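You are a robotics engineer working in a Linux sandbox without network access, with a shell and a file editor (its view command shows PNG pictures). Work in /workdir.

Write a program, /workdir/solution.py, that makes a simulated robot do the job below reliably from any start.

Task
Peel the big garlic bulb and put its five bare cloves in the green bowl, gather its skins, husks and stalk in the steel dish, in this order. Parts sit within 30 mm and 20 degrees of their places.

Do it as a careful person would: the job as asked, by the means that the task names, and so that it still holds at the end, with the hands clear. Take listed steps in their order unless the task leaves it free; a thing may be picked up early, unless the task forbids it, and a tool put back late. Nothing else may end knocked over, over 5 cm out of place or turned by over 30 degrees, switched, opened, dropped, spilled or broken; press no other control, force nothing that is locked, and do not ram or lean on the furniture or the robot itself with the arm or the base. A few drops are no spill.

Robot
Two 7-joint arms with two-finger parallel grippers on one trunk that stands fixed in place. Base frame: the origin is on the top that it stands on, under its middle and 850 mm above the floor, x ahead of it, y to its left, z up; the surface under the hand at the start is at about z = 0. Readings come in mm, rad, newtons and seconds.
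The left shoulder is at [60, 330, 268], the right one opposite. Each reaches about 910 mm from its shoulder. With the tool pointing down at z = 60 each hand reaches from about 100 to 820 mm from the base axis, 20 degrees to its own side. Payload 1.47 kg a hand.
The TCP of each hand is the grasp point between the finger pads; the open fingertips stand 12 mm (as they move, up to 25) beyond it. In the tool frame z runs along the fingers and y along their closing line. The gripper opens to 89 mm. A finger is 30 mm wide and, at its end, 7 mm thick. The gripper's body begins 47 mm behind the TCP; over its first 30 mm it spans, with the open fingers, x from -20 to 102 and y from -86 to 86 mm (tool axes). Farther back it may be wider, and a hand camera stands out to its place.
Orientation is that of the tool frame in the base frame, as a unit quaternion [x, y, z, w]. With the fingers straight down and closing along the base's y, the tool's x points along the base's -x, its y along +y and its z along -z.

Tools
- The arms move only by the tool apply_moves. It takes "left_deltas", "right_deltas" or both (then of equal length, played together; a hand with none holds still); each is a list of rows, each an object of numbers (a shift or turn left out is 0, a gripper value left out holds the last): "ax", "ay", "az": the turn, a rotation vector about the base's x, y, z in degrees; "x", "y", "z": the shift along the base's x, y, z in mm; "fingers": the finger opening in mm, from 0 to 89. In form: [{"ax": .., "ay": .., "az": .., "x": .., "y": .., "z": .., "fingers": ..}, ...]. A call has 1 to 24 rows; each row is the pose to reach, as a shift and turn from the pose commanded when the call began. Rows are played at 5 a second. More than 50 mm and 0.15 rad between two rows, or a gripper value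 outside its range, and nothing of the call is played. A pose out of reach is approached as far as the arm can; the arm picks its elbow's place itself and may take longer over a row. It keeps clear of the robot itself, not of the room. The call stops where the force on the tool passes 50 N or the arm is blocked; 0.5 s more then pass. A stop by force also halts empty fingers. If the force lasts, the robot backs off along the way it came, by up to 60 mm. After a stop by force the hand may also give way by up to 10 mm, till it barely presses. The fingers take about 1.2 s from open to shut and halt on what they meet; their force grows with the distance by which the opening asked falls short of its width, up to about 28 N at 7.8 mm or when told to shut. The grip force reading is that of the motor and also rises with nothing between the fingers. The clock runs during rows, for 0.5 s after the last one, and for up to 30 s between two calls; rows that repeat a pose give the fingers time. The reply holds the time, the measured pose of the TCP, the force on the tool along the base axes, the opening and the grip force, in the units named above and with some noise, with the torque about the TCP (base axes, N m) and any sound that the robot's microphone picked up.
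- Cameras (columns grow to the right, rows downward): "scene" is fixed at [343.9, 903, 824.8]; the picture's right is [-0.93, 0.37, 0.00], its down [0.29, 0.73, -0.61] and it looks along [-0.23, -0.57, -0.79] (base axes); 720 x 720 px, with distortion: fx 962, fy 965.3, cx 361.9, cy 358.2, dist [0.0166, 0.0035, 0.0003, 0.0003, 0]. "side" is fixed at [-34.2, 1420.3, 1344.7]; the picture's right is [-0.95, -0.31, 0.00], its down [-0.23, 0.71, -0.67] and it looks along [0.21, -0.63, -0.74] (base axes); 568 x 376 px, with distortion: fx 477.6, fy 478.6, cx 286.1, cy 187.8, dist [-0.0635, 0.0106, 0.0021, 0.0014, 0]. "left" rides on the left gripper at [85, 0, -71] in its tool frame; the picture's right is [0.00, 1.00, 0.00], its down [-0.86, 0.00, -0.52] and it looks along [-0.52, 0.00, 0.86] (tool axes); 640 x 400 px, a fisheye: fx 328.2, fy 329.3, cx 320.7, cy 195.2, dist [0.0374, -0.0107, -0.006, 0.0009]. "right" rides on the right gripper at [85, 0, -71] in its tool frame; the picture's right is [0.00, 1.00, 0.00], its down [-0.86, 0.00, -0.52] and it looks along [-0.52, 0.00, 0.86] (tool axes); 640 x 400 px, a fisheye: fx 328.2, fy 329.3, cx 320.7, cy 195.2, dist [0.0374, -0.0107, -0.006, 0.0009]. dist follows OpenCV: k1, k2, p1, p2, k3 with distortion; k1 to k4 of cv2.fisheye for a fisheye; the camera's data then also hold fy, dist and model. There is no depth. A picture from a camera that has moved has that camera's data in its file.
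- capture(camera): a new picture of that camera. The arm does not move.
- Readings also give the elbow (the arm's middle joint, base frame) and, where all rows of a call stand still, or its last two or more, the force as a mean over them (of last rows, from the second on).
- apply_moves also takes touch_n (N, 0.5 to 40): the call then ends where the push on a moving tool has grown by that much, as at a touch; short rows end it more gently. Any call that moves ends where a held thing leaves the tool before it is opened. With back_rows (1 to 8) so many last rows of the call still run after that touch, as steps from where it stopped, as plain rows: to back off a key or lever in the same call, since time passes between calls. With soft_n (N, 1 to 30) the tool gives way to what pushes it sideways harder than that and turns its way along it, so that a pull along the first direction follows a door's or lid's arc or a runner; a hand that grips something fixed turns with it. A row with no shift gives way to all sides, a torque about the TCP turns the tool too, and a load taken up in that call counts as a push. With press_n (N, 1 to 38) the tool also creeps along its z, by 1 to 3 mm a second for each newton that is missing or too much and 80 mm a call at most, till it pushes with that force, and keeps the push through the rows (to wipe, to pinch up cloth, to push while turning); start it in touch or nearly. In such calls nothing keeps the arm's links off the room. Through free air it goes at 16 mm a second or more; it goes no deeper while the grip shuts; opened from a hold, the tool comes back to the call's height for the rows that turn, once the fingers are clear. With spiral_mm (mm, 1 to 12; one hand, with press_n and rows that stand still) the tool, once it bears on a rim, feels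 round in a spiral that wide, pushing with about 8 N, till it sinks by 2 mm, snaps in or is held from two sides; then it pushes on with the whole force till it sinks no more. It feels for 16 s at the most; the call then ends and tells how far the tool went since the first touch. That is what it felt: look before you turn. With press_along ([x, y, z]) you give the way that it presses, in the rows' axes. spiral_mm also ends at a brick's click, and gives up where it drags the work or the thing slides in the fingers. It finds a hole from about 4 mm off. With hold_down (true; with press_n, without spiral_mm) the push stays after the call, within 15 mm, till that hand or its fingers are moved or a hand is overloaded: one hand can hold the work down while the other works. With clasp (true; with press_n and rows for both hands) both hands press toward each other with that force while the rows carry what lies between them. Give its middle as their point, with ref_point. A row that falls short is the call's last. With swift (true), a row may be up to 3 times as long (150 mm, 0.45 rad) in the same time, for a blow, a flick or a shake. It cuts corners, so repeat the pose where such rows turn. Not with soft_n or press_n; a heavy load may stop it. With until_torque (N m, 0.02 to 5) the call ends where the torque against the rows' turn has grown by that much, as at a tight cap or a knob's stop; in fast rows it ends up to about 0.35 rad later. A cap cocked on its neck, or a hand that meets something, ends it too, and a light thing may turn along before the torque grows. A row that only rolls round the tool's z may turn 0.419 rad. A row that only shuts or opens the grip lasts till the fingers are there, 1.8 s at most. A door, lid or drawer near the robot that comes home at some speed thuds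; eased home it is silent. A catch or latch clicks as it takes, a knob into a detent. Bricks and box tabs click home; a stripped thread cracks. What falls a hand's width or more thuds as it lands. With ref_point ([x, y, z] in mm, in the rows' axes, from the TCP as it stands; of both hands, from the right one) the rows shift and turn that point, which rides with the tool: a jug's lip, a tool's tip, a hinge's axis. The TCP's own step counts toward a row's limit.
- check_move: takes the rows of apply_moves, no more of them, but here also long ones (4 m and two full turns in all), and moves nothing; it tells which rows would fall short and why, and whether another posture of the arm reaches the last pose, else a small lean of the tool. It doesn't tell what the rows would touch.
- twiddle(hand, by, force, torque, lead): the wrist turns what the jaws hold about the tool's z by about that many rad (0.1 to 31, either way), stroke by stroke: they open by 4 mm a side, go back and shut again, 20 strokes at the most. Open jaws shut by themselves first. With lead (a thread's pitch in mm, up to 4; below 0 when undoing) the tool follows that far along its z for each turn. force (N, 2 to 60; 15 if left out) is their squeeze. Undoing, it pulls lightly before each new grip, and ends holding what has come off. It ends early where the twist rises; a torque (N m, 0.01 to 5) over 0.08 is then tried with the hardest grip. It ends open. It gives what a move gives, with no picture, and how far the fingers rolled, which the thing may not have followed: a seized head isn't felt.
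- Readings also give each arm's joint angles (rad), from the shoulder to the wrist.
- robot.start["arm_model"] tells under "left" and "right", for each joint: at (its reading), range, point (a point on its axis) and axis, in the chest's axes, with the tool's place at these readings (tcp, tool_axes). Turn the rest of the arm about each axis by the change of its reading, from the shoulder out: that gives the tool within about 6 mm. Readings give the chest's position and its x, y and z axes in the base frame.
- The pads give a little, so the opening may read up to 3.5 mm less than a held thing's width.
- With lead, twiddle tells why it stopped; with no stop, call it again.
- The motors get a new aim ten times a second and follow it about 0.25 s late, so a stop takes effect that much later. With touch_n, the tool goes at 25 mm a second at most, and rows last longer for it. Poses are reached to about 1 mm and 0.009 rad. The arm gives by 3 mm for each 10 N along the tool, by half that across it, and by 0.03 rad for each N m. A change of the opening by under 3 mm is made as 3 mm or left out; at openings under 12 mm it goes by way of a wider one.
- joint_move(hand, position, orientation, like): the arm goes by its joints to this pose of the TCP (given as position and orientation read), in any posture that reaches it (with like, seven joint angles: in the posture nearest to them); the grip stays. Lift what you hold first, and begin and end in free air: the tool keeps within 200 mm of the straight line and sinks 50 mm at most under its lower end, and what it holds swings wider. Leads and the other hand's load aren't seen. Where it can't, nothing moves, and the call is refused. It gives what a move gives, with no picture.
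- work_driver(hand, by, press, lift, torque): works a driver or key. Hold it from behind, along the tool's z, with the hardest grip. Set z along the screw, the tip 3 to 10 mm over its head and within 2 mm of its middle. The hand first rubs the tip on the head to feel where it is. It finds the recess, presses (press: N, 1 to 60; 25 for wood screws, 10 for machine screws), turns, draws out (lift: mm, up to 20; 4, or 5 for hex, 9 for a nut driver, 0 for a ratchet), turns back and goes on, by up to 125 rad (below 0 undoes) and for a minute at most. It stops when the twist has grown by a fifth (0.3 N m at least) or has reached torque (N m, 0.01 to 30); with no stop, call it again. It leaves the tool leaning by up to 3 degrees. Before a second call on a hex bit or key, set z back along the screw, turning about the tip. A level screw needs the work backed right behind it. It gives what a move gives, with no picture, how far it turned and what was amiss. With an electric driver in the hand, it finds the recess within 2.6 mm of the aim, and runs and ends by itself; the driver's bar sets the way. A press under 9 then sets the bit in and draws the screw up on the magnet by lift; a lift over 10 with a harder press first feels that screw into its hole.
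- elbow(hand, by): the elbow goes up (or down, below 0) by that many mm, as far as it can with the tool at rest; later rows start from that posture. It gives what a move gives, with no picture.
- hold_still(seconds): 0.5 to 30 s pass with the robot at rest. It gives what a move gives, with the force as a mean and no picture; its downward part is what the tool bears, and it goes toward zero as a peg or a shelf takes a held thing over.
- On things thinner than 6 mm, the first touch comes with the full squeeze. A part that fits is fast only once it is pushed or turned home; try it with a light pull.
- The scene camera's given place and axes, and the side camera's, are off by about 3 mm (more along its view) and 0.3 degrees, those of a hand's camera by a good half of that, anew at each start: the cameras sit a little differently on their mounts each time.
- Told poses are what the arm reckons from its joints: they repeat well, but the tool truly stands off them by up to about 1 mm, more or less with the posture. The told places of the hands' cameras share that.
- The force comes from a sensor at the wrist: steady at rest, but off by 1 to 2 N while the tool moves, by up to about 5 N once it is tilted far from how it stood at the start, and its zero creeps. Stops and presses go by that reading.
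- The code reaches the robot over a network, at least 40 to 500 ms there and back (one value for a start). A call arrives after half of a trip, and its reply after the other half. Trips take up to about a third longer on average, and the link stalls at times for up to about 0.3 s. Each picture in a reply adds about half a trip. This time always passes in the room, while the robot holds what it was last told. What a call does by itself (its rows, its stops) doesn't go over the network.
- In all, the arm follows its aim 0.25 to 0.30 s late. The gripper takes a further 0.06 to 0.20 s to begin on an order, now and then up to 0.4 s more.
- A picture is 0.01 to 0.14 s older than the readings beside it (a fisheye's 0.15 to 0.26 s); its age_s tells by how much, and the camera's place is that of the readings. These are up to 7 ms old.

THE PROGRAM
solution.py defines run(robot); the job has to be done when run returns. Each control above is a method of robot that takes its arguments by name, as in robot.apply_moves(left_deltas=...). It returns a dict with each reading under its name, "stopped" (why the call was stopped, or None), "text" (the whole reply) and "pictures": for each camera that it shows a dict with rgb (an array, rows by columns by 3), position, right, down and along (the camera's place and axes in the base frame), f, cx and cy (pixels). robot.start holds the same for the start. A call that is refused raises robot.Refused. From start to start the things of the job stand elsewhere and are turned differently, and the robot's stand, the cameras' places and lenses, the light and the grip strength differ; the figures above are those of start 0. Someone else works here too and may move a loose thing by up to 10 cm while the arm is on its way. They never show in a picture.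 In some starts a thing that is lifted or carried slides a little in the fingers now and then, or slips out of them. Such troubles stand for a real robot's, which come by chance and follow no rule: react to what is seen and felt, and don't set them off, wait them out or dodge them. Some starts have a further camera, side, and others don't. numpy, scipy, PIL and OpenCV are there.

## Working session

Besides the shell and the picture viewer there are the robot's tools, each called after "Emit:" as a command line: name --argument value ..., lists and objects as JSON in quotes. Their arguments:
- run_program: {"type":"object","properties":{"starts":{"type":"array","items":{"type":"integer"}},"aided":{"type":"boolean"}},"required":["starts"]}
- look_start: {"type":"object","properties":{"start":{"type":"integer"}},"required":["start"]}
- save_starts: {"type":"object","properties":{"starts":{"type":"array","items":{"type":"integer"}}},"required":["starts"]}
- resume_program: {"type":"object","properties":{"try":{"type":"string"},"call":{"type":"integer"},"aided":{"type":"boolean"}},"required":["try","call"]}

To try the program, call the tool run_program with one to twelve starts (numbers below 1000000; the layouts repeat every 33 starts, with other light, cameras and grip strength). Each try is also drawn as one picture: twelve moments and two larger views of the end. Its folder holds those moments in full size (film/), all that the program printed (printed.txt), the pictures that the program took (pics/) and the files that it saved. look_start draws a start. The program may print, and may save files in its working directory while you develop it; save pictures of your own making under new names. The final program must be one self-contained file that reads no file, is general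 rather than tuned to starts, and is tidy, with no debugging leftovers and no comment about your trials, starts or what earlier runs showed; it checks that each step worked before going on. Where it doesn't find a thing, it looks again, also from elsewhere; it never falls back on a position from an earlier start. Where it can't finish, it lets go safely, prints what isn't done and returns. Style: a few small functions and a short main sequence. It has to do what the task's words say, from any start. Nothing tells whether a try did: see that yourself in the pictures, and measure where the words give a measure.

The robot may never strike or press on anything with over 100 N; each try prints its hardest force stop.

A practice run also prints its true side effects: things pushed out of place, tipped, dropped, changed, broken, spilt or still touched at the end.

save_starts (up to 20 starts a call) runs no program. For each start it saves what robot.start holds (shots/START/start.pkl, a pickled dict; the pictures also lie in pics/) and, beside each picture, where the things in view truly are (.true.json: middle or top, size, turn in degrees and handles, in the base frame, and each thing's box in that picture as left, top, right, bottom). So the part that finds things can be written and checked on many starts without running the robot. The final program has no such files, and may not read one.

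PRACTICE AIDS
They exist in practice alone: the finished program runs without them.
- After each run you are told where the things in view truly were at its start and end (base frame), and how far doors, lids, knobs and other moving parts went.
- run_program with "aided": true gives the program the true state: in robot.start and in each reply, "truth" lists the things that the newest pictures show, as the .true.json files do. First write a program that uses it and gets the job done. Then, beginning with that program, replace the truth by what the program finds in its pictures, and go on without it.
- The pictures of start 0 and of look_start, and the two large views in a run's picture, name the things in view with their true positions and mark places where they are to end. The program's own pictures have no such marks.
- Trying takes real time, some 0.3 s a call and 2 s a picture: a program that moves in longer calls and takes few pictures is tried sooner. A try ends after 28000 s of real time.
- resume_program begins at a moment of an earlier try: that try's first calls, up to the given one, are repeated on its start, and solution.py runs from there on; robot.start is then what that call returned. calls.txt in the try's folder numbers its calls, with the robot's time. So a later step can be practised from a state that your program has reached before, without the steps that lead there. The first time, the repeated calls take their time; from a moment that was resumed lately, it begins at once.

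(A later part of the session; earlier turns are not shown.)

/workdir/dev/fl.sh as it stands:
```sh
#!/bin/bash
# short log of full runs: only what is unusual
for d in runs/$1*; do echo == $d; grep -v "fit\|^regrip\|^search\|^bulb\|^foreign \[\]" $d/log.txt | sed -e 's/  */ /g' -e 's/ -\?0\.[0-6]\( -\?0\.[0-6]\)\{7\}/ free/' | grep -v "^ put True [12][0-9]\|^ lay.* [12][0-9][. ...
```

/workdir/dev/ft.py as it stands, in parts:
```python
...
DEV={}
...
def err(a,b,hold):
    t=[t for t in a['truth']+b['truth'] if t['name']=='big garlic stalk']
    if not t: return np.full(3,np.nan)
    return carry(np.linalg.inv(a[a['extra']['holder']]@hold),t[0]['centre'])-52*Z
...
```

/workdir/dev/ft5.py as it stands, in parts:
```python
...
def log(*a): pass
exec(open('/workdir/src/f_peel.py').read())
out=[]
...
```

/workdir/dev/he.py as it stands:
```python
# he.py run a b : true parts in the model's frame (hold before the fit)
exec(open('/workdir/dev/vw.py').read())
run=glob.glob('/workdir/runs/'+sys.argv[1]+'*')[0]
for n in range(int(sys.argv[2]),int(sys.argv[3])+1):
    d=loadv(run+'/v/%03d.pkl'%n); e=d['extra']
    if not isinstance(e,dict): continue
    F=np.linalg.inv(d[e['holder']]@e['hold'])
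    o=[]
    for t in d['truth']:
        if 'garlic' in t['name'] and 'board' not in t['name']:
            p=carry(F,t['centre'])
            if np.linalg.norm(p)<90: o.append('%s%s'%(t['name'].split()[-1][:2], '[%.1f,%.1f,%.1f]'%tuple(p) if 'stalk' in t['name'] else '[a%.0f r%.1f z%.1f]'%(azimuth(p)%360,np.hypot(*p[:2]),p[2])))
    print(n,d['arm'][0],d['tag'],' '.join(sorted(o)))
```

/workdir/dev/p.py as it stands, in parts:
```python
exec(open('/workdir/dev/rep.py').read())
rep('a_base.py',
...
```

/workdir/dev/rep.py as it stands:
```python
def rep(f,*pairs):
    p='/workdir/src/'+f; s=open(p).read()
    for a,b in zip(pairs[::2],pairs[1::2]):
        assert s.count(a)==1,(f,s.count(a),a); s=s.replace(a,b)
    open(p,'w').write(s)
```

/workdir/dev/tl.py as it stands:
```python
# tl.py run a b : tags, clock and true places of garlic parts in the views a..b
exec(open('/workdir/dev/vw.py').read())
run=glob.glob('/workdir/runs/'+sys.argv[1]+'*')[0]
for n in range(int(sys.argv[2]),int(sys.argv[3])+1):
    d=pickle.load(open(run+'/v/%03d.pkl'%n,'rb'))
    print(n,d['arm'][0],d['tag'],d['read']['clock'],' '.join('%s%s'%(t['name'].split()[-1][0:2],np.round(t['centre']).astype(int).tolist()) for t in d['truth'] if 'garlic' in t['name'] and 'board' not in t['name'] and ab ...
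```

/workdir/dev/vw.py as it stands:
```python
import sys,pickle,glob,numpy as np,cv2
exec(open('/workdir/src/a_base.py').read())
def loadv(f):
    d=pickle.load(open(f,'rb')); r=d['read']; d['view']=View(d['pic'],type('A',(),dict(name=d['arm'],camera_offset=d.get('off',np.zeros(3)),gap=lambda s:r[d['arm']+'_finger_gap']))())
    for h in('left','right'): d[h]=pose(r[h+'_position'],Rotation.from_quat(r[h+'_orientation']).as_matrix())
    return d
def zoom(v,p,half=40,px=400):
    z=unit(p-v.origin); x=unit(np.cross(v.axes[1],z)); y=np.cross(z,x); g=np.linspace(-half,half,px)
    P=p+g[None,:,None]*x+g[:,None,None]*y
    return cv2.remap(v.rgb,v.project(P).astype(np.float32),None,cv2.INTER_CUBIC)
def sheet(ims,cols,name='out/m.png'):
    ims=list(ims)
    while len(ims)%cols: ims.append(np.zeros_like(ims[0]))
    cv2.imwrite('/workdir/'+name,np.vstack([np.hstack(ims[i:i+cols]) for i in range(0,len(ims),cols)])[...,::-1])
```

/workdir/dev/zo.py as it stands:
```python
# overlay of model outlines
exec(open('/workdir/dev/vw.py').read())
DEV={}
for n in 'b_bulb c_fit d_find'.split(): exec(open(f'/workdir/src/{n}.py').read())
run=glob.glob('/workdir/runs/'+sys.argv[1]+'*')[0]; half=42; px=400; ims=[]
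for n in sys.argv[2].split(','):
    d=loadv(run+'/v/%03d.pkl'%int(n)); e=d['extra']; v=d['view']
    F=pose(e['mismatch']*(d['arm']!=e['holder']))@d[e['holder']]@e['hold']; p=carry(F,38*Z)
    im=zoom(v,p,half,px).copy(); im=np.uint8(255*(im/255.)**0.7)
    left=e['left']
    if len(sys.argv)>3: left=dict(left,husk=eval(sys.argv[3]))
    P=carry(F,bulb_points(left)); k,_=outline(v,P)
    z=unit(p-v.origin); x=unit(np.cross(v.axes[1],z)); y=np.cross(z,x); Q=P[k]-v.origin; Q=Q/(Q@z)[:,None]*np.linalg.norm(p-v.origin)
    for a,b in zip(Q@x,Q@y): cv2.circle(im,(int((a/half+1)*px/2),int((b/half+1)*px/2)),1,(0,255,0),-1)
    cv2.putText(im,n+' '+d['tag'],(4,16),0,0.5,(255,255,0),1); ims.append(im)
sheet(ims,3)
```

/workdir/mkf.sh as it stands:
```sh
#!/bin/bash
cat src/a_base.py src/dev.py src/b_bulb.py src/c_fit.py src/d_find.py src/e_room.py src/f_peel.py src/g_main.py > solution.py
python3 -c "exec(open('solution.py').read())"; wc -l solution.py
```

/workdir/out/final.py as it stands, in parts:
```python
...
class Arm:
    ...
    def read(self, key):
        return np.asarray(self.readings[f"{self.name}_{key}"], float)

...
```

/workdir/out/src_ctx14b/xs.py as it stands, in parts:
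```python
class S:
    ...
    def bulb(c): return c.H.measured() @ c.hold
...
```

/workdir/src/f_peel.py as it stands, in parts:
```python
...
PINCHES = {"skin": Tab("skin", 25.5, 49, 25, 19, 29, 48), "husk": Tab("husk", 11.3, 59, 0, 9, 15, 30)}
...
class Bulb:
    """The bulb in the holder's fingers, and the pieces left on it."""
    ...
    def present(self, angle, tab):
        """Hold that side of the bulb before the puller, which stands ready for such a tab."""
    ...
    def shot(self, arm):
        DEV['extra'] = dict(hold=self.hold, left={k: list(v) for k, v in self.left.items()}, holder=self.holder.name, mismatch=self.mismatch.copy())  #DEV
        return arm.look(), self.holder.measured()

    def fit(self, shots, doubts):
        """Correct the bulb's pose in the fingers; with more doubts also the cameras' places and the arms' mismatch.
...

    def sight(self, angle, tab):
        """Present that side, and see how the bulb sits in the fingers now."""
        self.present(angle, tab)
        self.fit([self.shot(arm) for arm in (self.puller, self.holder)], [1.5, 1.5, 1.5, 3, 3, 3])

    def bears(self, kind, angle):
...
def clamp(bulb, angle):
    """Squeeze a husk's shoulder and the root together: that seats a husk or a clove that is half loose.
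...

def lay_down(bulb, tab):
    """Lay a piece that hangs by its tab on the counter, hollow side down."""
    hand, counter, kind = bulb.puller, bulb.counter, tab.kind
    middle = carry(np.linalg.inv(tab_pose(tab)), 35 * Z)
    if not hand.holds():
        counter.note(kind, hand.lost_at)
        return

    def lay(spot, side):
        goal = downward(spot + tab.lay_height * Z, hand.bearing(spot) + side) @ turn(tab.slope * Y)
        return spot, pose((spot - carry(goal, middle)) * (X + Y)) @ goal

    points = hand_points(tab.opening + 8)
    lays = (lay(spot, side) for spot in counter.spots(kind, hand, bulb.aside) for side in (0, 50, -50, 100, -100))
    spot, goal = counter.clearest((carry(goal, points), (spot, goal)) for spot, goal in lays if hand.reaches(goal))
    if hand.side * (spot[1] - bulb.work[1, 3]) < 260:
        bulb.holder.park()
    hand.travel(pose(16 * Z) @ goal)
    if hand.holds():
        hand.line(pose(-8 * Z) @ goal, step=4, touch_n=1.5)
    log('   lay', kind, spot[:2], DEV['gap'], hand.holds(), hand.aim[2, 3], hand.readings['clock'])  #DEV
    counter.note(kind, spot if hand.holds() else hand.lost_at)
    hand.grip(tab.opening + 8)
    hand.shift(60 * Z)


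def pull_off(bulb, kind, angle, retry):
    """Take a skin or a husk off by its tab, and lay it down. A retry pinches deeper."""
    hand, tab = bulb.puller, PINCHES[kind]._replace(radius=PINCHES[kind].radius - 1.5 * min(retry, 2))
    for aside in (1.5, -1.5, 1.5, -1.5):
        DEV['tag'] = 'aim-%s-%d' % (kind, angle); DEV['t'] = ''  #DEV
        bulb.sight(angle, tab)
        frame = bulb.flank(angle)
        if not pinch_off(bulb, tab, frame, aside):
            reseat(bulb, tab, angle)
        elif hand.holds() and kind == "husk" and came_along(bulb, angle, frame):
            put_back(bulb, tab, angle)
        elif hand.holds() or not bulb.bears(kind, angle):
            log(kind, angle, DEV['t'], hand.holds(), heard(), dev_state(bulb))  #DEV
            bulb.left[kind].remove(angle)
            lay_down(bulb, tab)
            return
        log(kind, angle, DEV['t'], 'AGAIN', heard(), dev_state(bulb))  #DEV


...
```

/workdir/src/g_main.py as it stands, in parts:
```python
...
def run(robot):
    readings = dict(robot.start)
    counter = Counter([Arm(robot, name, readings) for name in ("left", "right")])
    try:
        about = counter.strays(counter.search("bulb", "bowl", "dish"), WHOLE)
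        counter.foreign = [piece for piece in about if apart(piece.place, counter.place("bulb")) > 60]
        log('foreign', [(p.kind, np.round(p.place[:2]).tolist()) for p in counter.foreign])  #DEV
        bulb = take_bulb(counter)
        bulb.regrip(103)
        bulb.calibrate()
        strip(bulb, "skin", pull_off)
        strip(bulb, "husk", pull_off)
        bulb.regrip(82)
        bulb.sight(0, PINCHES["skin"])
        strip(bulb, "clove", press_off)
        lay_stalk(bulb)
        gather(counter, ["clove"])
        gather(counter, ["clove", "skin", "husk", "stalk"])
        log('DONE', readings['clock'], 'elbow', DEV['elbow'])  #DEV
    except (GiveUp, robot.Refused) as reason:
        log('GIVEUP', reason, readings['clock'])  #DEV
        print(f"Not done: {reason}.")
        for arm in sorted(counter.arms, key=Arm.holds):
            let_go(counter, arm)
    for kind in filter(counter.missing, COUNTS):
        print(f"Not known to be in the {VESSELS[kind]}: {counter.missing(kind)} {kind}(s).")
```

```bash
cd /workdir; dev/fl.sh 126_start9930 200; grep "  fit" runs/126_start9930/log.txt | sed 's/np.float64//g' | cut -c1-150 | head -30
```

```text
== runs/126_start9930
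skin 0 | g18.8<pop> v-0.1 0 0 0.4 1.7<snap> f0 B o AGAIN
skin 0 | g18.8 v0.6 0.1 0.3 0.3 0.3 1.6 f0.1 B o<pop> AGAIN <snap>
skin 180 | g18.4 v-1.8 0.3 0.5 1.4<pop><snap> f-0.7 B o AGAIN
husk 162 | g8.7 v0.5 0.1 1.7 f0 B o CL o AGAIN
husk 306 | g8.7 v-0.2 0.4 1.5 f0.2 B o CL o AGAIN
 ODD left 541.9 [0.3, -0.4, 0.3, 2.5, 0.8, 0.9, 3.1] [350, 38.3, 238.3] [-0, -0.5, -0.9]
husk 306 | g8.7<pop> v0.5 free cream 0.52 purple 0.19 [0.1 0.2 0.2]<pop> [ 0.7 -0. 0.6] [-0.2 -0.2 4.7] [-0.2 0.5 2.3] B o CL <snap, snap> o AGAIN
 ODD left 580.9 [0.3, -0.4, 0.3, 2.5, 0.8, 0.9, 3] [350, 38.3, 238.3] [-0, -0.5, -0.9]
husk 306 | g8.7 v-0.3 0.2 0 1.2<pop> f0.3 B o CL <snap> o AGAIN
 ODD left 619.4 [0.2, -0.4, 0.3, 2.5, 0.8, 0.9, 3] [350, 38.3, 238.3] [-0, -0.5, -0.9]
husk 306 | g8.7<pop> v0.2 0 1.5 f0.3 B o CL <snap> o AGAIN
husk 234 | g8.7<pop> v-0.2 -0 0.8 f0.3 B o CL <snap> o AGAIN
husk 234 | g0<pop> v0.1 AGAIN
husk 234 | g0 v-0 AGAIN
husk 234 | g0 v0.1 AGAIN
inspect husk [(162, 0), (90, 0), (18, 0), (306, 0.78), (234, 0.96)] [306, 234]
 STOP right 810.5 stopped in row 1 (right hand): the held thing left the tool; the commanded pose is now the
husk 234 | g0 v0.1 AGAIN
husk 234 | g0 v0.1 AGAIN
husk 234 | g0 v-0 AGAIN
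husk 234 | g0 v-0.1 AGAIN
inspect husk [(162, 0), (90, 0), (18, 0), (306, 0), (234, 0.98)] [234]
husk 234 | g8.7 v-0.7 0.1 0.9 f0.1 B o CL <snap> o AGAIN
clove 90 at [330. 100.] gap 10 touch -0.2 off 1 J[0.3 0.9 2.5] <pop> 1071.2
stalk at [400, 300] gap 15.35 way -95.06 touch 1.32
pick clove left open 43 clear 9 z 25.6 gap 24.3
stock [('skin', [400, -480]), ('skin', [400, -150]), ('husk', [320, -130]), ('husk', [370, -80]), ('husk', [320, -30]), ('husk', [400, -10]), ('stalk', [400, 300]), ('husk', [340, 59])] {'clove': 5, '
 look 137 skin [400, -150] skin [0, 8] [1620, 44, 37] ( skin 4); husk [-87, 30] [1008, 51, 25] ( husk 14)
 look 145 husk [400, -10] husk [10, -5] [972, 52, 23] ( husk 11); husk [-60, 71] [576, 54, 17] ( husk 15); husk [-88, -109] [920, 36, 28] ( husk 16)
 look 149 husk [379, -84] husk [0, 0] [1104, 51, 27] ( husk 12); husk [-66, -37] [992, 51, 25] ( husk 14)
stock [] {'clove': 5, 'skin': 2, 'husk': 5, 'stalk': 1}
DONE 1801.6 elbow (-83, [345, -325, 300], [-0, -0, -1])
   fit [0.2, 0.6, -0.3, -0.3, -0.0, -2.0, 1.6, -1.0, 1.0, 0.1, 0.5, 2.8, -0.9, -0.3, 0.0] [((-0.3), (0.35)), ((-0.3), (0.35)), ((-0.3), (0.35))]
   fit [-1.0, -0.8, -0.3, -0.3, 0.0, 1.8] [((-0.3), (0.33)), ((-0.3), (0.34)), ((-0.3), (0.33))]
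   fit [-0.2, 0.0, -0.0, 0.0, 0.2, -0.5] [((-0.0), (0.36)), ((-0.0), (0.37)), ((-0.0), (0.37))]
   fit [0.6, -0.1, -0.5, -0.0, 0.9, -1.7] [((-0.4), (0.33)), ((-0.5), (0.34)), ((-0.4), (0.34))]
   fit [-0.1, 0.7, 0.9, 0.9, -0.0, -3.1] [((0.9), (0.35)), ((0.8), (0.35)), ((0.8), (0.34))]
   fit [-0.1, 0.1, -0.1, -0.1, -0.5, -1.2] [((-0.1), (0.37)), ((-0.1), (0.37)), ((-0.1), (0.37))]
   fit [0.1, -1.0, -0.2, -0.8, -0.5, 1.8] [((-0.2), (0.33)), ((-0.2), (0.33)), ((-0.2), (0.33))]
   fit [0.9, 1.1, 0.5, 0.5, 1.0, -2.6] [((0.5), (0.28)), ((0.5), (0.28)), ((0.6), (0.28))]
   fit [-0.3, 0.1, -0.4, -0.1, -0.3, -1.7] [((2.6), (0.23)), ((-0.4), (0.26)), ((2.6), (0.24))]
   fit [0.5, -0.8, 0.6, -0.0, -0.4, 1.5] [((0.6), (0.31)), ((0.6), (0.31)), ((0.6), (0.31))]
   fit [-1.7, -0.7, -0.0, -0.2, -0.4, 2.0] [((-0.0), (0.29)), ((-0.0), (0.29)), ((-0.0), (0.3))]
   fit [-0.1, 0.8, -0.4, -0.2, 0.3, -3.1] [((-0.4), (0.25)), ((-0.4), (0.26)), ((-0.4), (0.25))]
   fit [0.2, 0.2, -0.2, -0.4, -0.2, -0.8] [((-0.2), (0.21)), ((-0.2), (0.21)), ((0.5), (0.17))]
   fit [0.2, -0.0, -0.0, 0.3, 0.3, -1.0] [((-0.0), (0.22)), ((-0.1), (0.21)), ((-0.1), (0.21))]
   fit [0.1, -0.2, 0.1, 0.1, -0.3, -0.2] [((0.1), (0.22)), ((0.1), (0.22)), ((0.2), (0.22))]
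   fit [0.7, -0.8, 1.0, 0.9, 2.2, 1.4] [((1.0), (0.24)), ((0.7), (0.24)), ((1.3), (0.23))]
   fit [0.3, -0.7, 1.0, 0.6, 1.1, 0.0] [((-1.0), (0.22)), ((-1.1), (0.22)), ((1.0), (0.25))]
   fit [-0.6, -0.1, -1.3, -0.1, -0.6, 2.0] [((-1.3), (0.22)), ((-1.3), (0.23)), ((1.4), (0.21))]
   fit [-0.2, -0.0, 1.9, -0.3, 0.6, 0.1] [((1.9), (0.23)), ((0.3), (0.21)), ((1.9), (0.23))]
   fit [1.2, 1.7, -2.3, -2.2, -1.5, 4.7] [((-2.3), (0.33)), ((-2.3), (0.33)), ((-2.3), (0.32))]
   fit [-0.8, -0.4, 0.5, 1.7, -0.9, -0.1] [((0.6), (0.18)), ((0.5), (0.19)), ((2.6), (0.13))]
   fit [0.9, -0.9, 0.9, 0.5, 2.7, 0.9] [((0.9), (0.22)), ((0.9), (0.22)), ((0.9), (0.22))]
   fit [-0.6, -1.4, 0.0, 1.5, -0.7, -1.6] [((1.5), (0.21)), ((0.0), (0.23)), ((1.6), (0.23))]
   fit [-0.0, -0.9, 0.5, 0.7, 0.3, -2.5] [((0.4), (0.24)), ((0.4), (0.23)), ((0.5), (0.24))]
   fit [-1.1, -0.0, -0.0, 0.0, -1.2, -2.4] [((-0.0), (0.26)), ((-0.1), (0.26)), ((0.1), (0.26))]
   fit [1.5, 3.3, -2.0, -3.2, -1.1, -0.1] [((-2.0), (0.35)), ((-2.0), (0.35)), ((-2.0), (0.35))]
   fit [0.2, -0.9, 1.8, 1.1, 2.3, 0.2] [((1.7), (0.21)), ((1.5), (0.21)), ((1.8), (0.21))]
   fit [-0.3, -0.3, 0.0, 0.9, -0.4, -2.1] [((-1.3), (0.24)), ((-1.3), (0.24)), ((0.0), (0.25))]
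   fit [-0.1, 1.3, -2.1, -2.5, -1.8, 4.6] [((-2.1), (0.46)), ((-2.1), (0.46)), ((-2.1), (0.46))]
   fit [-0.2, 1.1, -0.6, -0.9, -1.0, 2.8] [((-0.6), (0.42)), ((-0.6), (0.4)), ((-0.6), (0.4))]
```

```bash
cd /workdir; ls -l --time-style=full-iso runs/126_start9930/v | sed -n '2p;50p;100p;150p;$p'; ls -l --time-style=full-iso runs/126_start9930; python3 dev/he.py 126_start9930 48 90 | grep -v bears | grep " r " | cut -c1-250
```

```text
-rw-r--r-- 1 agent agent 771013 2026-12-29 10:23:35.380769476 +0000 001.pkl
-rw-r--r-- 1 agent agent 771947 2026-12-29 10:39:05.549426590 +0000 049.pkl
-rw-r--r-- 1 agent agent 772072 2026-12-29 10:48:07.445784578 +0000 099.pkl
-rw-r--r-- 1 agent agent 772041 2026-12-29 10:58:59.573798320 +0000 149.pkl
-rw-r--r-- 1 agent agent 772050 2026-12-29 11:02:27.574590549 +0000 167.pkl
total 1248
-rw-r--r-- 1 agent agent   24574 1970-01-01 00:00:00.000000000 +0000 calls.txt
drwxr-xr-x 2 agent agent    4096 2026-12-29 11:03:26.147053146 +0000 film
-rw-r--r-- 1 agent agent 1143916 1970-01-01 00:00:00.000000000 +0000 film.png
-rw-r--r-- 1 agent agent   11391 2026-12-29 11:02:39.163053146 +0000 log.txt
drwxr-xr-x 2 agent agent   12288 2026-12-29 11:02:27.547053146 +0000 pics
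-rw-r--r-- 1 agent agent       0 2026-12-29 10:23:22.253774449 +0000 printed.txt
-rw-r--r-- 1 agent agent   71978 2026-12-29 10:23:21.836249929 +0000 solution.py
drwxr-xr-x 2 agent agent    4096 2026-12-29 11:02:27.571053146 +0000 v
49 r aim-husk-234 cl[a150 r14.2 z24.9] cl[a23 r17.9 z25.6] cl[a314 r19.1 z25.4] cl[a84 r15.6 z24.9] hu[a231 r18.1 z36.6] hu[a315 r20.7 z37.1] hu[a94 r37.6 z-77.6] st[1.0,1.1,50.7]
52 r aim-husk-234 cl[a148 r13.5 z23.6] cl[a22 r18.8 z24.9] cl[a234 r16.1 z23.6] cl[a316 r19.7 z24.8] cl[a80 r15.8 z23.8] hu[a232 r17.7 z37.8] hu[a316 r21.1 z36.5] hu[a90 r36.5 z-79.0] st[1.4,1.4,49.8]
55 r aim-husk-234 cl[a145 r13.4 z24.9] cl[a19 r18.4 z25.6] cl[a232 r16.4 z25.2] cl[a314 r19.9 z25.6] cl[a78 r15.9 z25.7] hu[a230 r17.8 z39.4] hu[a313 r20.4 z38.2] hu[a94 r35.8 z-77.7] st[2.4,0.8,51.2]
58 r sight cl[a144 r13.6 z23.2] cl[a19 r19.6 z24.1] cl[a316 r19.9 z24.2] cl[a73 r15.8 z23.1] hu[a232 r17.6 z36.8] hu[a246 r32.6 z-79.3] hu[a315 r20.8 z36.3] st[2.1,0.3,49.2]
65 r aim-husk-306 cl[a144 r15.5 z26.0] cl[a18 r16.6 z25.8] cl[a221 r17.2 z25.3] cl[a306 r17.6 z25.6] cl[a80 r16.6 z26.6] hu[a159 r35.3 z-77.0] hu[a220 r18.6 z39.2] hu[a304 r18.8 z37.6] st[0.2,0.8,52.3]
68 r aim-husk-234 cl[a14 r16.6 z25.2] cl[a150 r15.4 z25.7] cl[a223 r18.1 z25.8] cl[a305 r18.7 z26.0] cl[a79 r15.0 z25.4] hu[a101 r36.1 z-77.3] hu[a223 r19.5 z40.0] st[0.1,-0.2,51.1]
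71 r aim-husk-234 cl[a13 r19.3 z25.8] cl[a139 r13.7 z24.0] cl[a227 r15.2 z24.3] cl[a309 r19.9 z25.9] cl[a70 r15.6 z24.8] hu[a225 r17.8 z37.9] hu[a89 r34.7 z-78.4] st[1.5,0.7,51.0]
74 r aim-husk-234 cl[a141 r13.8 z23.9] cl[a15 r19.1 z25.5] cl[a228 r15.4 z24.6] cl[a310 r19.8 z26.1] cl[a73 r15.4 z24.3] hu[a226 r17.7 z38.4] hu[a93 r32.0 z-79.3] st[1.5,1.4,50.9]
77 r aim-husk-234 cl[a142 r13.5 z22.7] cl[a17 r19.1 z24.9] cl[a232 r15.6 z23.7] cl[a315 r19.7 z25.4] cl[a74 r16.2 z23.6] hu[a229 r16.9 z37.9] hu[a91 r31.5 z-80.1] st[1.9,1.9,50.3]
80 r sight cl[a146 r13.5 z23.6] cl[a21 r18.6 z24.5] cl[a314 r20.0 z25.1] cl[a77 r15.9 z23.4] hu[a126 r56.6 z-69.8] hu[a232 r17.6 z38.1] hu[a246 r37.7 z-77.3] st[2.2,1.8,49.6]
87 r aim-husk-234 cl[a150 r16.3 z25.7] cl[a22 r16.9 z26.4] cl[a226 r17.1 z26.1] cl[a311 r18.3 z26.0] cl[a86 r15.4 z26.5] hu[a101 r38.0 z-76.8] hu[a227 r19.5 z39.8] st[-0.2,0.6,51.6]
89 r aim-husk-234 cl[a146 r14.2 z23.8] cl[a19 r18.9 z25.7] cl[a315 r19.0 z25.5] cl[a79 r16.4 z24.2] hu[a231 r17.7 z35.2] hu[a90 r35.9 z-78.4] st[1.0,0.8,50.4]
```

```bash
cd /workdir; uptime; ps aux --sort=-%cpu | head -8; df -h /workdir | tail -1; for d in runs/125_*; do echo $d $(ls -l --time-style=+%H:%M:%S $d/v | sed -n '2p;$p' | awk '{print $6}'); done; ls -l --time-style=+%H:%M:%S runs/126_start9930/v | awk '{print $6}' | sed -n '2,170p' | tr '\n' ' '
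```

```text
 11:04:18 up 1 day,  6:45,  0 users,  load average: 0.18, 0.14, 0.12
USER       PID %CPU %MEM    VSZ   RSS TTY      STAT START   TIME COMMAND
root     20622  0.4  0.0      0     0 ?        I    09:04   0:32 [kdamond.0]
root         1  0.2  0.3  64140 12832 ?        S<Ll Dec28   5:13 /process_api --firecracker-init --addr 0.0.0.0:2024 --max-ws-buffer-size 32768 --block-local-connections --log-vsock-port 5002 --control-vsock-port 5001 --listen-vsock-port 2024 --tcp-readiness-only --auth-required
root     21509  0.0  0.0      0     0 ?        I    11:02   0:00 [kworker/1:0-mm_percpu_wq]
root     20939  0.0  0.0      0     0 ?        I    10:06   0:01 [kworker/0:1-events_power_efficient]
root     20924  0.0  0.0      0     0 ?        I    10:04   0:01 [kworker/1:1-cgroup_pidlist_destroy]
root        51  0.0  0.0      0     0 ?        S    Dec28   0:30 [kswapd0]
/dev/vda        252G   17G   65G  21% /
runs/125_start9900 09:27:06 10:05:53
runs/125_start9904 09:26:58 10:06:38
runs/125_start9907 09:27:29 10:04:13
runs/125_start9913 09:27:01 10:07:58
runs/125_start9919 09:27:05 09:58:15
runs/125_start9923 09:27:34 10:08:24
runs/125_start9925 09:27:31 10:10:06
runs/125_start9930 09:27:37 09:49:12
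10:23:35 10:23:38 10:23:42 10:23:44 10:24:10 10:24:13 10:25:19 10:25:29 10:25:31 10:25:42 10:25:52 10:25:53 10:26:16 10:26:17 10:26:57 10:26:58 10:27:31 10:27:32 10:28:39 10:28:41 10:29:10 10:29:11 10:30:15 10:30:16 10:30:20 10:30:27 10:30:32 10:30:33 10:31:17 10:31:18 10:31:45 10:32:26 10:32:27 10:32:48 10:33:25 10:33:27 10:33:54 10:34:29 10:34:30 10:35:09 10:35:10 10:35:38 10:36:27 10:36:27 10:37:07 10:37:08 10:38:09 10:38:10 10:39:05 10:39:06 10:39:20 10:39:23 10:39:25 10:39:42 10:39:46 10:39:47 10:40:02 10:40:11 10:40:12 10:40:21 10:40:27 10:40:33 10:40:39 10:40:48 10:40:55 10:40:56 10:41:31 10:42:22 10:42:24 10:42:39 10:42:43 10:42:45 10:43:00 10:43:04 10:43:05 10:43:21 10:43:25 10:43:27 10:43:45 10:43:54 10:43:55 10:44:06 10:44:11 10:44:17 10:44:23 10:44:33 10:44:36 10:44:38 10:45:35 10:45:37 10:46:08 10:46:55 10:46:56 10:47:04 10:47:09 10:47:14 10:47:19 10:47:27 10:48:07 10:48:08 10:50:25 10:50:27 10:50:33 10:50:37 10:50:42 10:50:50 10:50:55 10:51:22 10:51:25 10:51:42 10:51:47 10:52:01 10:52:04 10:52:19 10:52:24 10:52:37 10:52:41 10:52:56 10:53:02 10:53:16 10:53:19 10:53:38 10:53:43 10:53:56 10:54:00 10:54:18 10:54:23 10:54:39 10:54:42 10:54:47 10:54:50 10:55:12 10:55:16 10:55:39 10:55:45 10:56:09 10:56:12 10:56:37 10:56:43 10:57:10 10:57:13 10:57:31 10:57:36 10:58:00 10:58:04 10:58:26 10:58:31 10:58:55 10:58:59 10:59:17 10:59:22 10:59:44 10:59:49 11:00:10 11:00:16 11:00:41 11:00:45 11:01:01 11:01:06 11:01:27 11:01:30 11:01:47 11:01:51 11:02:18 11:02:20 11:02:24 11:02:27 
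```

```bash
cd /workdir; python3 dev/zo.py 126_start9930 46,49,52,68,71,87; grep -n "husk 234" runs/126_start9930/log.txt | cut -c1-200
```

```text
43:husk 234  | g8.7<pop> v-0.2 -0.0 0.8 f0.3 B o CLAMP g28.9 [-0.8 -0.  -3.6] <snap> o AGAIN  up s0 h2 c4
45:husk 234  | g0.0<pop> v0.1 AGAIN  up s0 h2 c4
47:husk 234  | g0.0 v-0.0 AGAIN  up s0 h2 c4
49:husk 234  | g0.0 v0.1 AGAIN  up s0 h2 c4
57:husk 234  | g0.0 v0.1 AGAIN  up s0 h1 c4
59:husk 234  | g0.0 v0.1 AGAIN  up s0 h1 c4
61:husk 234  | g0.0 v-0.0 AGAIN  up s0 h1 c4
63:husk 234  | g0.0 v-0.1 AGAIN  up s0 h1 c4
67:husk 234  | g8.7 v-0.7 0.1 0.9 f0.1 B o CLAMP g29.6 [-0.5  1.1 -4.9] <snap> o AGAIN  up s0 h1 c5
69:husk 234  | g8.4<pop> v0.3 -0.1 -0.1 -0.0 0.0 0.1 0.0 0.1 0.1 cream 0.00 purple 0.76 True  up s0 h1 c5
```

View /workdir/out/m.png

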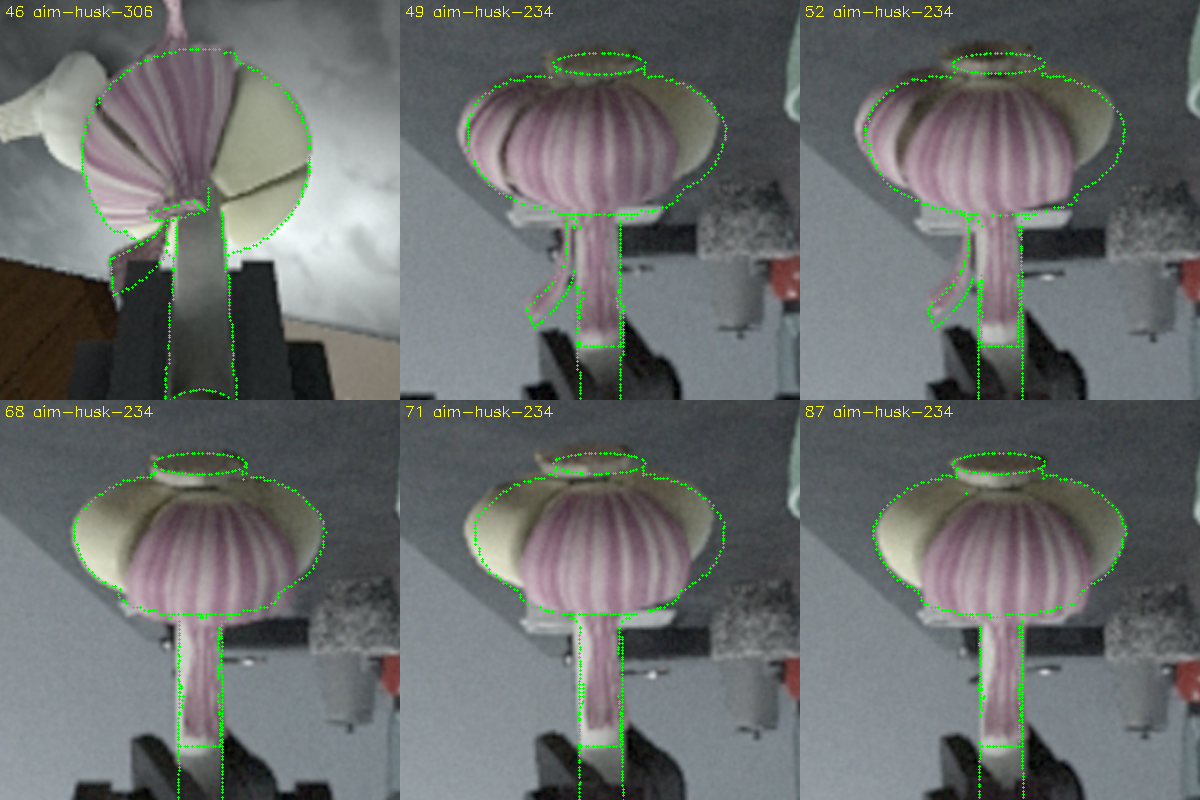

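```bash
cd /workdir; python3 - <<'E'
exec(open('/workdir/dev/rep.py').read())
rep('f_peel.py','''    def sight(self, angle, tab):
        """Present that side, and see how the bulb sits in the fingers now."""
        self.present(angle, tab)
        self.fit([self.shot(arm) for arm in (self.puller, self.holder)], [1.5, 1.5, 1.5, 3, 3, 3])
''','''    def sight(self, angle, tab, thorough=False):
        """Present that side, if thorough after two others, and see how the bulb sits in the fingers now."""
        shots = []
        for aside in (100, -100, 0) if thorough else (0,):
            self.present(angle + aside, tab)
            shots += [self.shot(arm) for arm in (self.puller, self.holder)]
        self.fit(shots, [1.5, 1.5, 1.5, 3, 3, 3])
''')
rep('f_peel.py','''    for aside in (1.5, -1.5, 1.5, -1.5):
        DEV['tag'] = 'aim-%s-%d' % (kind, angle); DEV['t'] = ''  #DEV
        bulb.sight(angle, tab)
''','''    missed = False
    for aside in (1.5, -1.5, 1.5, -1.5):
        DEV['tag'] = 'aim-%s-%d' % (kind, angle); DEV['t'] = ''  #DEV
        bulb.sight(angle, tab, thorough=missed)
''')
rep('f_peel.py','''            lay_down(bulb, tab)
            return
''','''            lay_down(bulb, tab)
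            return
        else:
            missed = True
            if kind == "husk":
                bulb.present(angle, tab)
                clamp(bulb, angle)
''')
E
cat > dev/ft6.py <<'E'
import sys; args=sys.argv[1:]; sys.argv=sys.argv[:1]
exec(open('/workdir/dev/ft.py').read())
def log(*a): print(*[np.round(x,1) if isinstance(x,np.ndarray) else '' for x in a])
exec(open('/workdir/src/f_peel.py').read())
np.set_printoptions(precision=1,suppress=True)
for ns in args[1:]:
    ns=[int(n) for n in ns.split(',')]
    V=[loadv('/workdir/runs/%s/v/%03d.pkl'%(args[0],n)) for n in ns]
    a,b=V[-2:]; e=a['extra']; H=e['holder']
    for v in V: v['view'].arm=(b if v['arm']==H else a)['view'].arm
    B=Bulb.__new__(Bulb); B.hold=e['hold']; B.left=e['left']; B.mismatch=e['mismatch'].copy(); B.holder=b['view'].arm; B.puller=a['view'].arm
    B.fit([(v['view'],v[H]) for v in V],[1.5,1.5,1.5,3,3,3])
    print(ns,err(a,b,e['hold']),err(a,b,B.hold))
E
python3 dev/ft6.py 126_start9930 52,53 58,59,65,66,52,53 74,75 80,81,74,75 80,81,82,85,74,75; sed -n '/^def pull_off/,/^def tip_down/p' src/f_peel.py
```

```text
 [-0.6 -0.1 -1.3 -0.1 -0.6  2. ] 
[52, 53] [ 1.4  1.4 -2.2] [ 1.7  1.5 -0.9]
 [-0.2  1.  -1.8 -1.1 -1.8 -0.1] 
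[58, 59, 65, 66, 52, 53] [ 1.4  1.4 -2.2] [ 0.5  1.1 -0.4]
 [-0.  -0.9  0.5  0.7  0.3 -2.5] 
[74, 75] [ 1.5  1.4 -1.1] [ 1.7  1.9 -1.6]
 [ 1.7  2.4 -0.9 -2.5  0.4 -2. ] 
[80, 81, 74, 75] [ 1.5  1.4 -1.1] [ 0.2  0.5 -0.3]
 [ 1.7  2.7 -0.9 -2.7  0.4 -0.2] 
[80, 81, 82, 85, 74, 75] [ 1.5  1.4 -1.1] [ 0.   0.3 -0.2]
def pull_off(bulb, kind, angle, retry):
    """Take a skin or a husk off by its tab, and lay it down. A retry pinches deeper."""
    hand, tab = bulb.puller, PINCHES[kind]._replace(radius=PINCHES[kind].radius - 1.5 * min(retry, 2))
    missed = False
    for aside in (1.5, -1.5, 1.5, -1.5):
        DEV['tag'] = 'aim-%s-%d' % (kind, angle); DEV['t'] = ''  #DEV
        bulb.sight(angle, tab, thorough=missed)
        frame = bulb.flank(angle)
        if not pinch_off(bulb, tab, frame, aside):
            reseat(bulb, tab, angle)
        elif hand.holds() and kind == "husk" and came_along(bulb, angle, frame):
            put_back(bulb, tab, angle)
        elif hand.holds() or not bulb.bears(kind, angle):
            log(kind, angle, DEV['t'], hand.holds(), heard(), dev_state(bulb))  #DEV
            bulb.left[kind].remove(angle)
            lay_down(bulb, tab)
            return
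        else:
            missed = True
            if kind == "husk":
                bulb.present(angle, tab)
                clamp(bulb, angle)
        log(kind, angle, DEV['t'], 'AGAIN', heard(), dev_state(bulb))  #DEV


def tip_down(bulb, angle):
```

```bash
cd /workdir; for r in 125_start9900:48 125_start9900:63 125_start9900:75 120_start6620:79 121_start6632:60 125_start9913:64 120_start6624:45 121_start6631:52; do run=${r%:*}; n=${r#*:}; echo $run; python3 dev/tl.py $run $n $((n+9)) | awk '{printf "%s%s:%s ", $1,$2,$3}'; echo; done
```

```text
125_start9900
48l:sight 49r:sight 50l:bears-clove-18 51l:bears-clove-18 52l:bears-clove-18 53l:bears-clove-18 54l:bears-clove-90 55l:bears-clove-90 56l:bears-clove-90 57l:bears-clove-162 
125_start9900
63l:sight 64r:sight 65l:bears-clove-18 66l:bears-clove-18 67l:bears-clove-18 68l:bears-clove-18 69l:bears-clove-90 70l:bears-clove-90 71l:bears-clove-90 72l:bears-clove-162 
125_start9900
75l:sight 76r:sight 77l:bears-clove-18 78l:bears-clove-90 79l:bears-clove-162 80l:bears-clove-234 81l:bears-clove-306 82l:piece 83l:piece 84l:piece 
120_start6620
79l:sight 80r:sight 81l:bears-clove-18 82l:bears-clove-90 83l:bears-clove-162 84l:bears-clove-234 85l:bears-clove-306 86r:piece 87r:piece 88r:bowl 
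121_start6632
60r:sight 61l:sight 62r:bears-husk-162 63r:bears-husk-90 64r:bears-husk-18 65r:bears-husk-306 66r:bears-husk-234 67r:aim-husk-234 68l:aim-husk-234 69r:clamp 
125_start9913
64l:sight 65r:sight 66l:bears-clove-18 67l:bears-clove-90 68l:bears-clove-162 69l:bears-clove-234 70l:bears-clove-306 71r:piece 72r:piece 73r:bowl 
120_start6624
45r:sight 46l:sight 47r:bears-clove-18 48r:bears-clove-90 49r:bears-clove-162 50r:bears-clove-234 51r:bears-clove-306 52l:piece 53l:piece 54l:bowl 
121_start6631
52l:sight 53r:sight 54l:bears-clove-18 55l:bears-clove-90 56l:bears-clove-162 57l:bears-clove-234 58l:bears-clove-306 59l:piece 60l:piece 61l:bowl 
```

```bash
cd /workdir; export OMP_NUM_THREADS=1; f(){ python3 dev/ft6.py "$@" | grep '^\['; }; f 125_start9900 48,49 50,51,48,49 63,64 65,66,63,64 75,76 77,80,75,76; f 120_start6620 79,80 81,84,79,80; f 121_start6632 60,61 63,66,60,61; f 125_start9913 64,65 66,69,64,65; f 120_start6624 45,46 47,50,45,46; f 121_start6631 52,53 54,57,52,53
```

```text
[48, 49] [ 2.  -0.3  0.9] [ 2.7 -0.2  1.3]
[50, 51, 48, 49] [ 2.  -0.3  0.9] [ 1.4 -0.1  1. ]
[63, 64] [3.  0.1 1.6] [4.  0.2 1.7]
[65, 66, 63, 64] [3.  0.1 1.6] [2.3 0.3 1.2]
[75, 76] [ 3.7 -0.3  2.2] [ 3.6 -0.5  2.2]
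[77, 80, 75, 76] [ 3.7 -0.3  2.2] [ 2.1 -0.8  1.9]
[79, 80] [-3.8  1.1 -1. ] [-3.5  0.5 -0. ]
[81, 84, 79, 80] [-3.8  1.1 -1. ] [-0.8  0.4  1.6]
[60, 61] [ 3.2  0.6 -1.3] [-2.3 -0.5 -0.7]
[63, 66, 60, 61] [ 3.2  0.6 -1.3] [-0.7 -0.5 -0.8]
[64, 65] [ 0.9 -0.1 -1.9] [ 2.9  0.5 -1. ]
[66, 69, 64, 65] [ 0.9 -0.1 -1.9] [-0.2  0.3 -1.1]
[45, 46] [ 0.8 -0.7 -1.3] [ 2.4 -0.3 -1.2]
[47, 50, 45, 46] [ 0.8 -0.7 -1.3] [ 0.3 -0.4 -1.6]
[52, 53] [-1.9 -1.3 -2. ] [ 2.4  0.3 -0.3]
[54, 57, 52, 53] [-1.9 -1.3 -2. ] [ 0.8  0.1 -0.2]
```

```bash
cd /workdir; python3 - <<'E'
exec(open('/workdir/dev/rep.py').read())
rep('f_peel.py','''    def sight(self, angle, tab, thorough=False):''','''    def sight(self, angle=0, tab=PINCHES["skin"], thorough=True):''')
rep('f_peel.py','''    missed = False
''','''    doubtful = retry > 0
''')
rep('f_peel.py','thorough=missed)','thorough=doubtful)')
rep('f_peel.py','''            missed = True
''','''            doubtful = True
''')
rep('f_peel.py','''        bulb.sight(0, PINCHES["skin"])
''','''        bulb.sight()
''')
rep('g_main.py','''        bulb.sight(0, PINCHES["skin"])
''','''        bulb.sight()
''')
rep('f_peel.py','''    """Take a skin or a husk off by its tab, and lay it down. A retry pinches deeper."""''','''    """Take a skin or a husk off by its tab, and lay it down. A retry pinches deeper. A tab that is missed may
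    stand askew, or the bulb may sit otherwise than it seemed."""''')
E
./mkf.sh; cp solution.py out/dev_ctx15.py; cp -r src out/src_ctx15a; ./mkfinal.sh; awk 'length>120' out/final.py; python3 dev/unused.py; grep -n "#" out/final.py | grep -v "# ----"; sed -n '/^class Bulb/,/^def take_bulb/p' out/final.py
```

```text
1456 solution.py
1344 /workdir/out/final.py
96:        self.logs = np.log(cv2.GaussianBlur(np.float32(picture["rgb"]), (0, 0), 0.8) + 12)
101:        self.slopes = [cv2.Sobel(np.log(np.exp(self.logs) + 13), -1, dx, 1 - dx) / 8 for dx in (1, 0)]
python3.13: No module named pyflakes
unused ['numpy']
undefined set()
16:NEAR, FAR = 275, 690    # the distances from its base between which an arm works upright
17:FRONT, HIGH = 375, 200  # a hand travels behind this x and above this z
262:# Its frame has z along the stalk and a skin's tab toward x; z = 0 is the counter while it stands on its board.
385:# A piece's points are its plan, origin is its angle on the bulb, failed lists the closing directions that missed it.
1109:    # The last joint winds on as the arm sinks. With the camera uppermost it is near its limit, so it is wound first.
class Bulb:
    """The bulb in the holder's fingers, and the pieces left on it."""

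    def __init__(self, counter, holder, standing):
        self.counter, self.holder, self.puller = counter, holder, counter.other(holder)
        self.hold = np.linalg.inv(holder.measured()) @ standing
        self.mismatch, self.felt = np.zeros(3), np.zeros(3)
        self.aside = (400, 2000 * self.puller.side, 0)
        self.left = {kind: list(angles) for kind, angles in ANGLES.items()}
        self.work = (pose(counter.meeting_place()) @ turn(-30 * holder.side * X) @ pose(-26 * Z)
                     @ turn(-90 * holder.side * Z))

    def frame(self):
        if not self.holder.holds():
            raise GiveUp("the bulb has slipped out of the fingers")
        return self.holder.measured() @ self.hold

    def flank(self, angle):
        """The bulb's frame as the puller meets it, with x toward that side."""
        return pose(self.mismatch + self.felt) @ self.frame() @ turn(angle * Z)

    def tug(self):
        """The force between the two hands."""
        return (self.puller.read("contact_force") - self.holder.read("contact_force")) / 2

    def stand(self, taker):
        """Stand the bulb on the counter on that arm's side, and loosen the fingers. Returns its pose."""
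        hand, lean = self.holder, np.linalg.inv(self.hold)
        self.puller.park()
        spots = self.counter.spots("bulb", hand, (350, 120 * taker.side, 0), lambda spot: taker.distance(spot) < FAR)
        stands = (pose(spot - ROOT * Z) @ turn((hand.bearing(spot) - azimuth(lean[:3, 0])) * Z) @ lean
                  for spot in spots)
        goal = self.counter.clearest((carry(goal, hand_points(20)), goal) for goal in stands if hand.reaches(goal))
        hand.travel(pose(16 * Z) @ goal)
        hand.line(pose(-6 * Z) @ goal, step=3, touch_n=2)
        standing = self.frame()
        standing[2, 3] = -ROOT
        hand.grip(18)
        return standing

    def regrip(self, height):
        """Take the stalk anew, straight from above and that far up."""
        hand, standing = self.holder, self.stand(self.holder)
        hand.line(downward(carry(standing, height * Z), azimuth(hand.aim[:3, 0])), step=8, rest=1)
        hand.grip(0)
        self.hold = np.linalg.inv(hand.measured()) @ standing
        self.hold[1, 3] = 0
        hand.shift(60 * Z, step=15)

    def face(self, angle, toward):
        """Roll the bulb till that side of it faces that way."""
        axes = self.holder.aim[:3, :3]
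        self.holder.roll(wrap(azimuth(toward @ axes) - azimuth(self.frame()[:3, :3] @ heading(angle) @ axes)))

    def present(self, angle, tab):
        """Hold that side of the bulb before the puller, which stands ready for such a tab."""
        ready = tab_pose(tab) @ pose(-45 * Z)
        posts = {self.holder: downward(self.hold[2, 3] * Z, 90 * self.holder.side), self.puller: ready}
        for arm in sorted(posts, key=lambda arm: arm.aim[2, 3]):
            away = np.linalg.inv(self.work @ posts[arm]) @ arm.aim
            if np.linalg.norm(away[:3, 3]) > (8 if arm is self.holder else 45) or away[2, 2] < 0.88:
                arm.travel(self.work @ posts[arm])
        self.face(angle, self.work[:3, 0])
        self.puller.line(self.flank(angle) @ ready, rest=1)

    def shot(self, arm):
        return arm.look(), self.holder.measured()

    def fit(self, shots, doubts):
        """Correct the bulb's pose in the fingers; with more doubts also the cameras' places and the arms' mismatch.
        A shadow's edge can pass for the outline, so the fit is also begun from higher and lower on the stalk."""
        def parts(unknowns):
            shift, vector, *offsets = np.r_[unknowns, np.zeros(15 - len(unknowns))].reshape(5, 3)
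            return self.hold @ pose(shift) @ turn(vector, 87 * Z), *offsets

        def place(unknowns, shot):
            (view, hand), (hold, own, other, mismatch) = shot, parts(unknowns)
            error = -own @ view.axes if view.arm is self.holder else self.mismatch + mismatch - other @ view.axes
            return pose(error) @ hand @ hold

        points, doubts, fine = bulb_points(self.left), np.array(doubts, float), (2.5, 2, 1.5, 1.2)
        fits = [fit_outlines(shots, points, place, doubts, spreads, slide * np.eye(len(doubts))[2])
                for slide, spreads in ((0, (5, 4, 3) + fine[1:]), (-3, fine), (3, fine))]
        unknowns = max(fits, key=lambda fit: fit[1])[0]
        self.hold, own, other, mismatch = parts(unknowns)
        self.holder.camera_offset += own
        self.puller.camera_offset += other
        self.mismatch += mismatch

    def calibrate(self):
        shots = []
        for angle, roll in ((0, -60), (90, 0), (180, 60), (270, 0)):
            self.present(angle + 20, PINCHES["skin"])
            self.puller.line(self.puller.aim @ turn(roll * Z))
            shots += [self.shot(arm) for arm in (self.puller, self.holder)[:1 if roll else 2]]
        self.fit(shots, [2, 2, 2, 3, 3, 6] + [2.5] * 6 + [0.7] * 3)

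    def sight(self, angle=0, tab=PINCHES["skin"], thorough=True):
        """Present that side, if thorough after two others, and see how the bulb sits in the fingers now."""
        shots = []
        for aside in (100, -100, 0) if thorough else (0,):
            self.present(angle + aside, tab)
            shots += [self.shot(arm) for arm in (self.puller, self.holder)]
        self.fit(shots, [1.5, 1.5, 1.5, 3, 3, 3])

    def bears(self, kind, angle):
        """Look whether a piece is still on: a skin hides the purple, a husk shows it, a clove stands out in cream."""
        def shows(measure, radius, aside=0):
            self.present(angle + aside, PINCHES["skin"])
            belly = carry(self.flank(angle), np.mgrid[radius - 3:radius + 4, -6:7:2, 20:28].reshape(3, -1).T)
            share = plan([self.shot(self.puller)[0]], belly[None], measure).mean()
            return share > 0.3

        if kind == "clove":
            return all(shows(cream, 18, aside) for aside in (80, -80, -30, 30))
        return shows(purple, 24) == (kind == "husk")


def take_bulb(counter):
```

```bash
cd /workdir; cp out/final.py solution.py; cp out/final.py out/final_v1.py; md5sum solution.py
```

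```text
7f7ce7bfd177d4c81c505d3de9f559f2  solution.py
```

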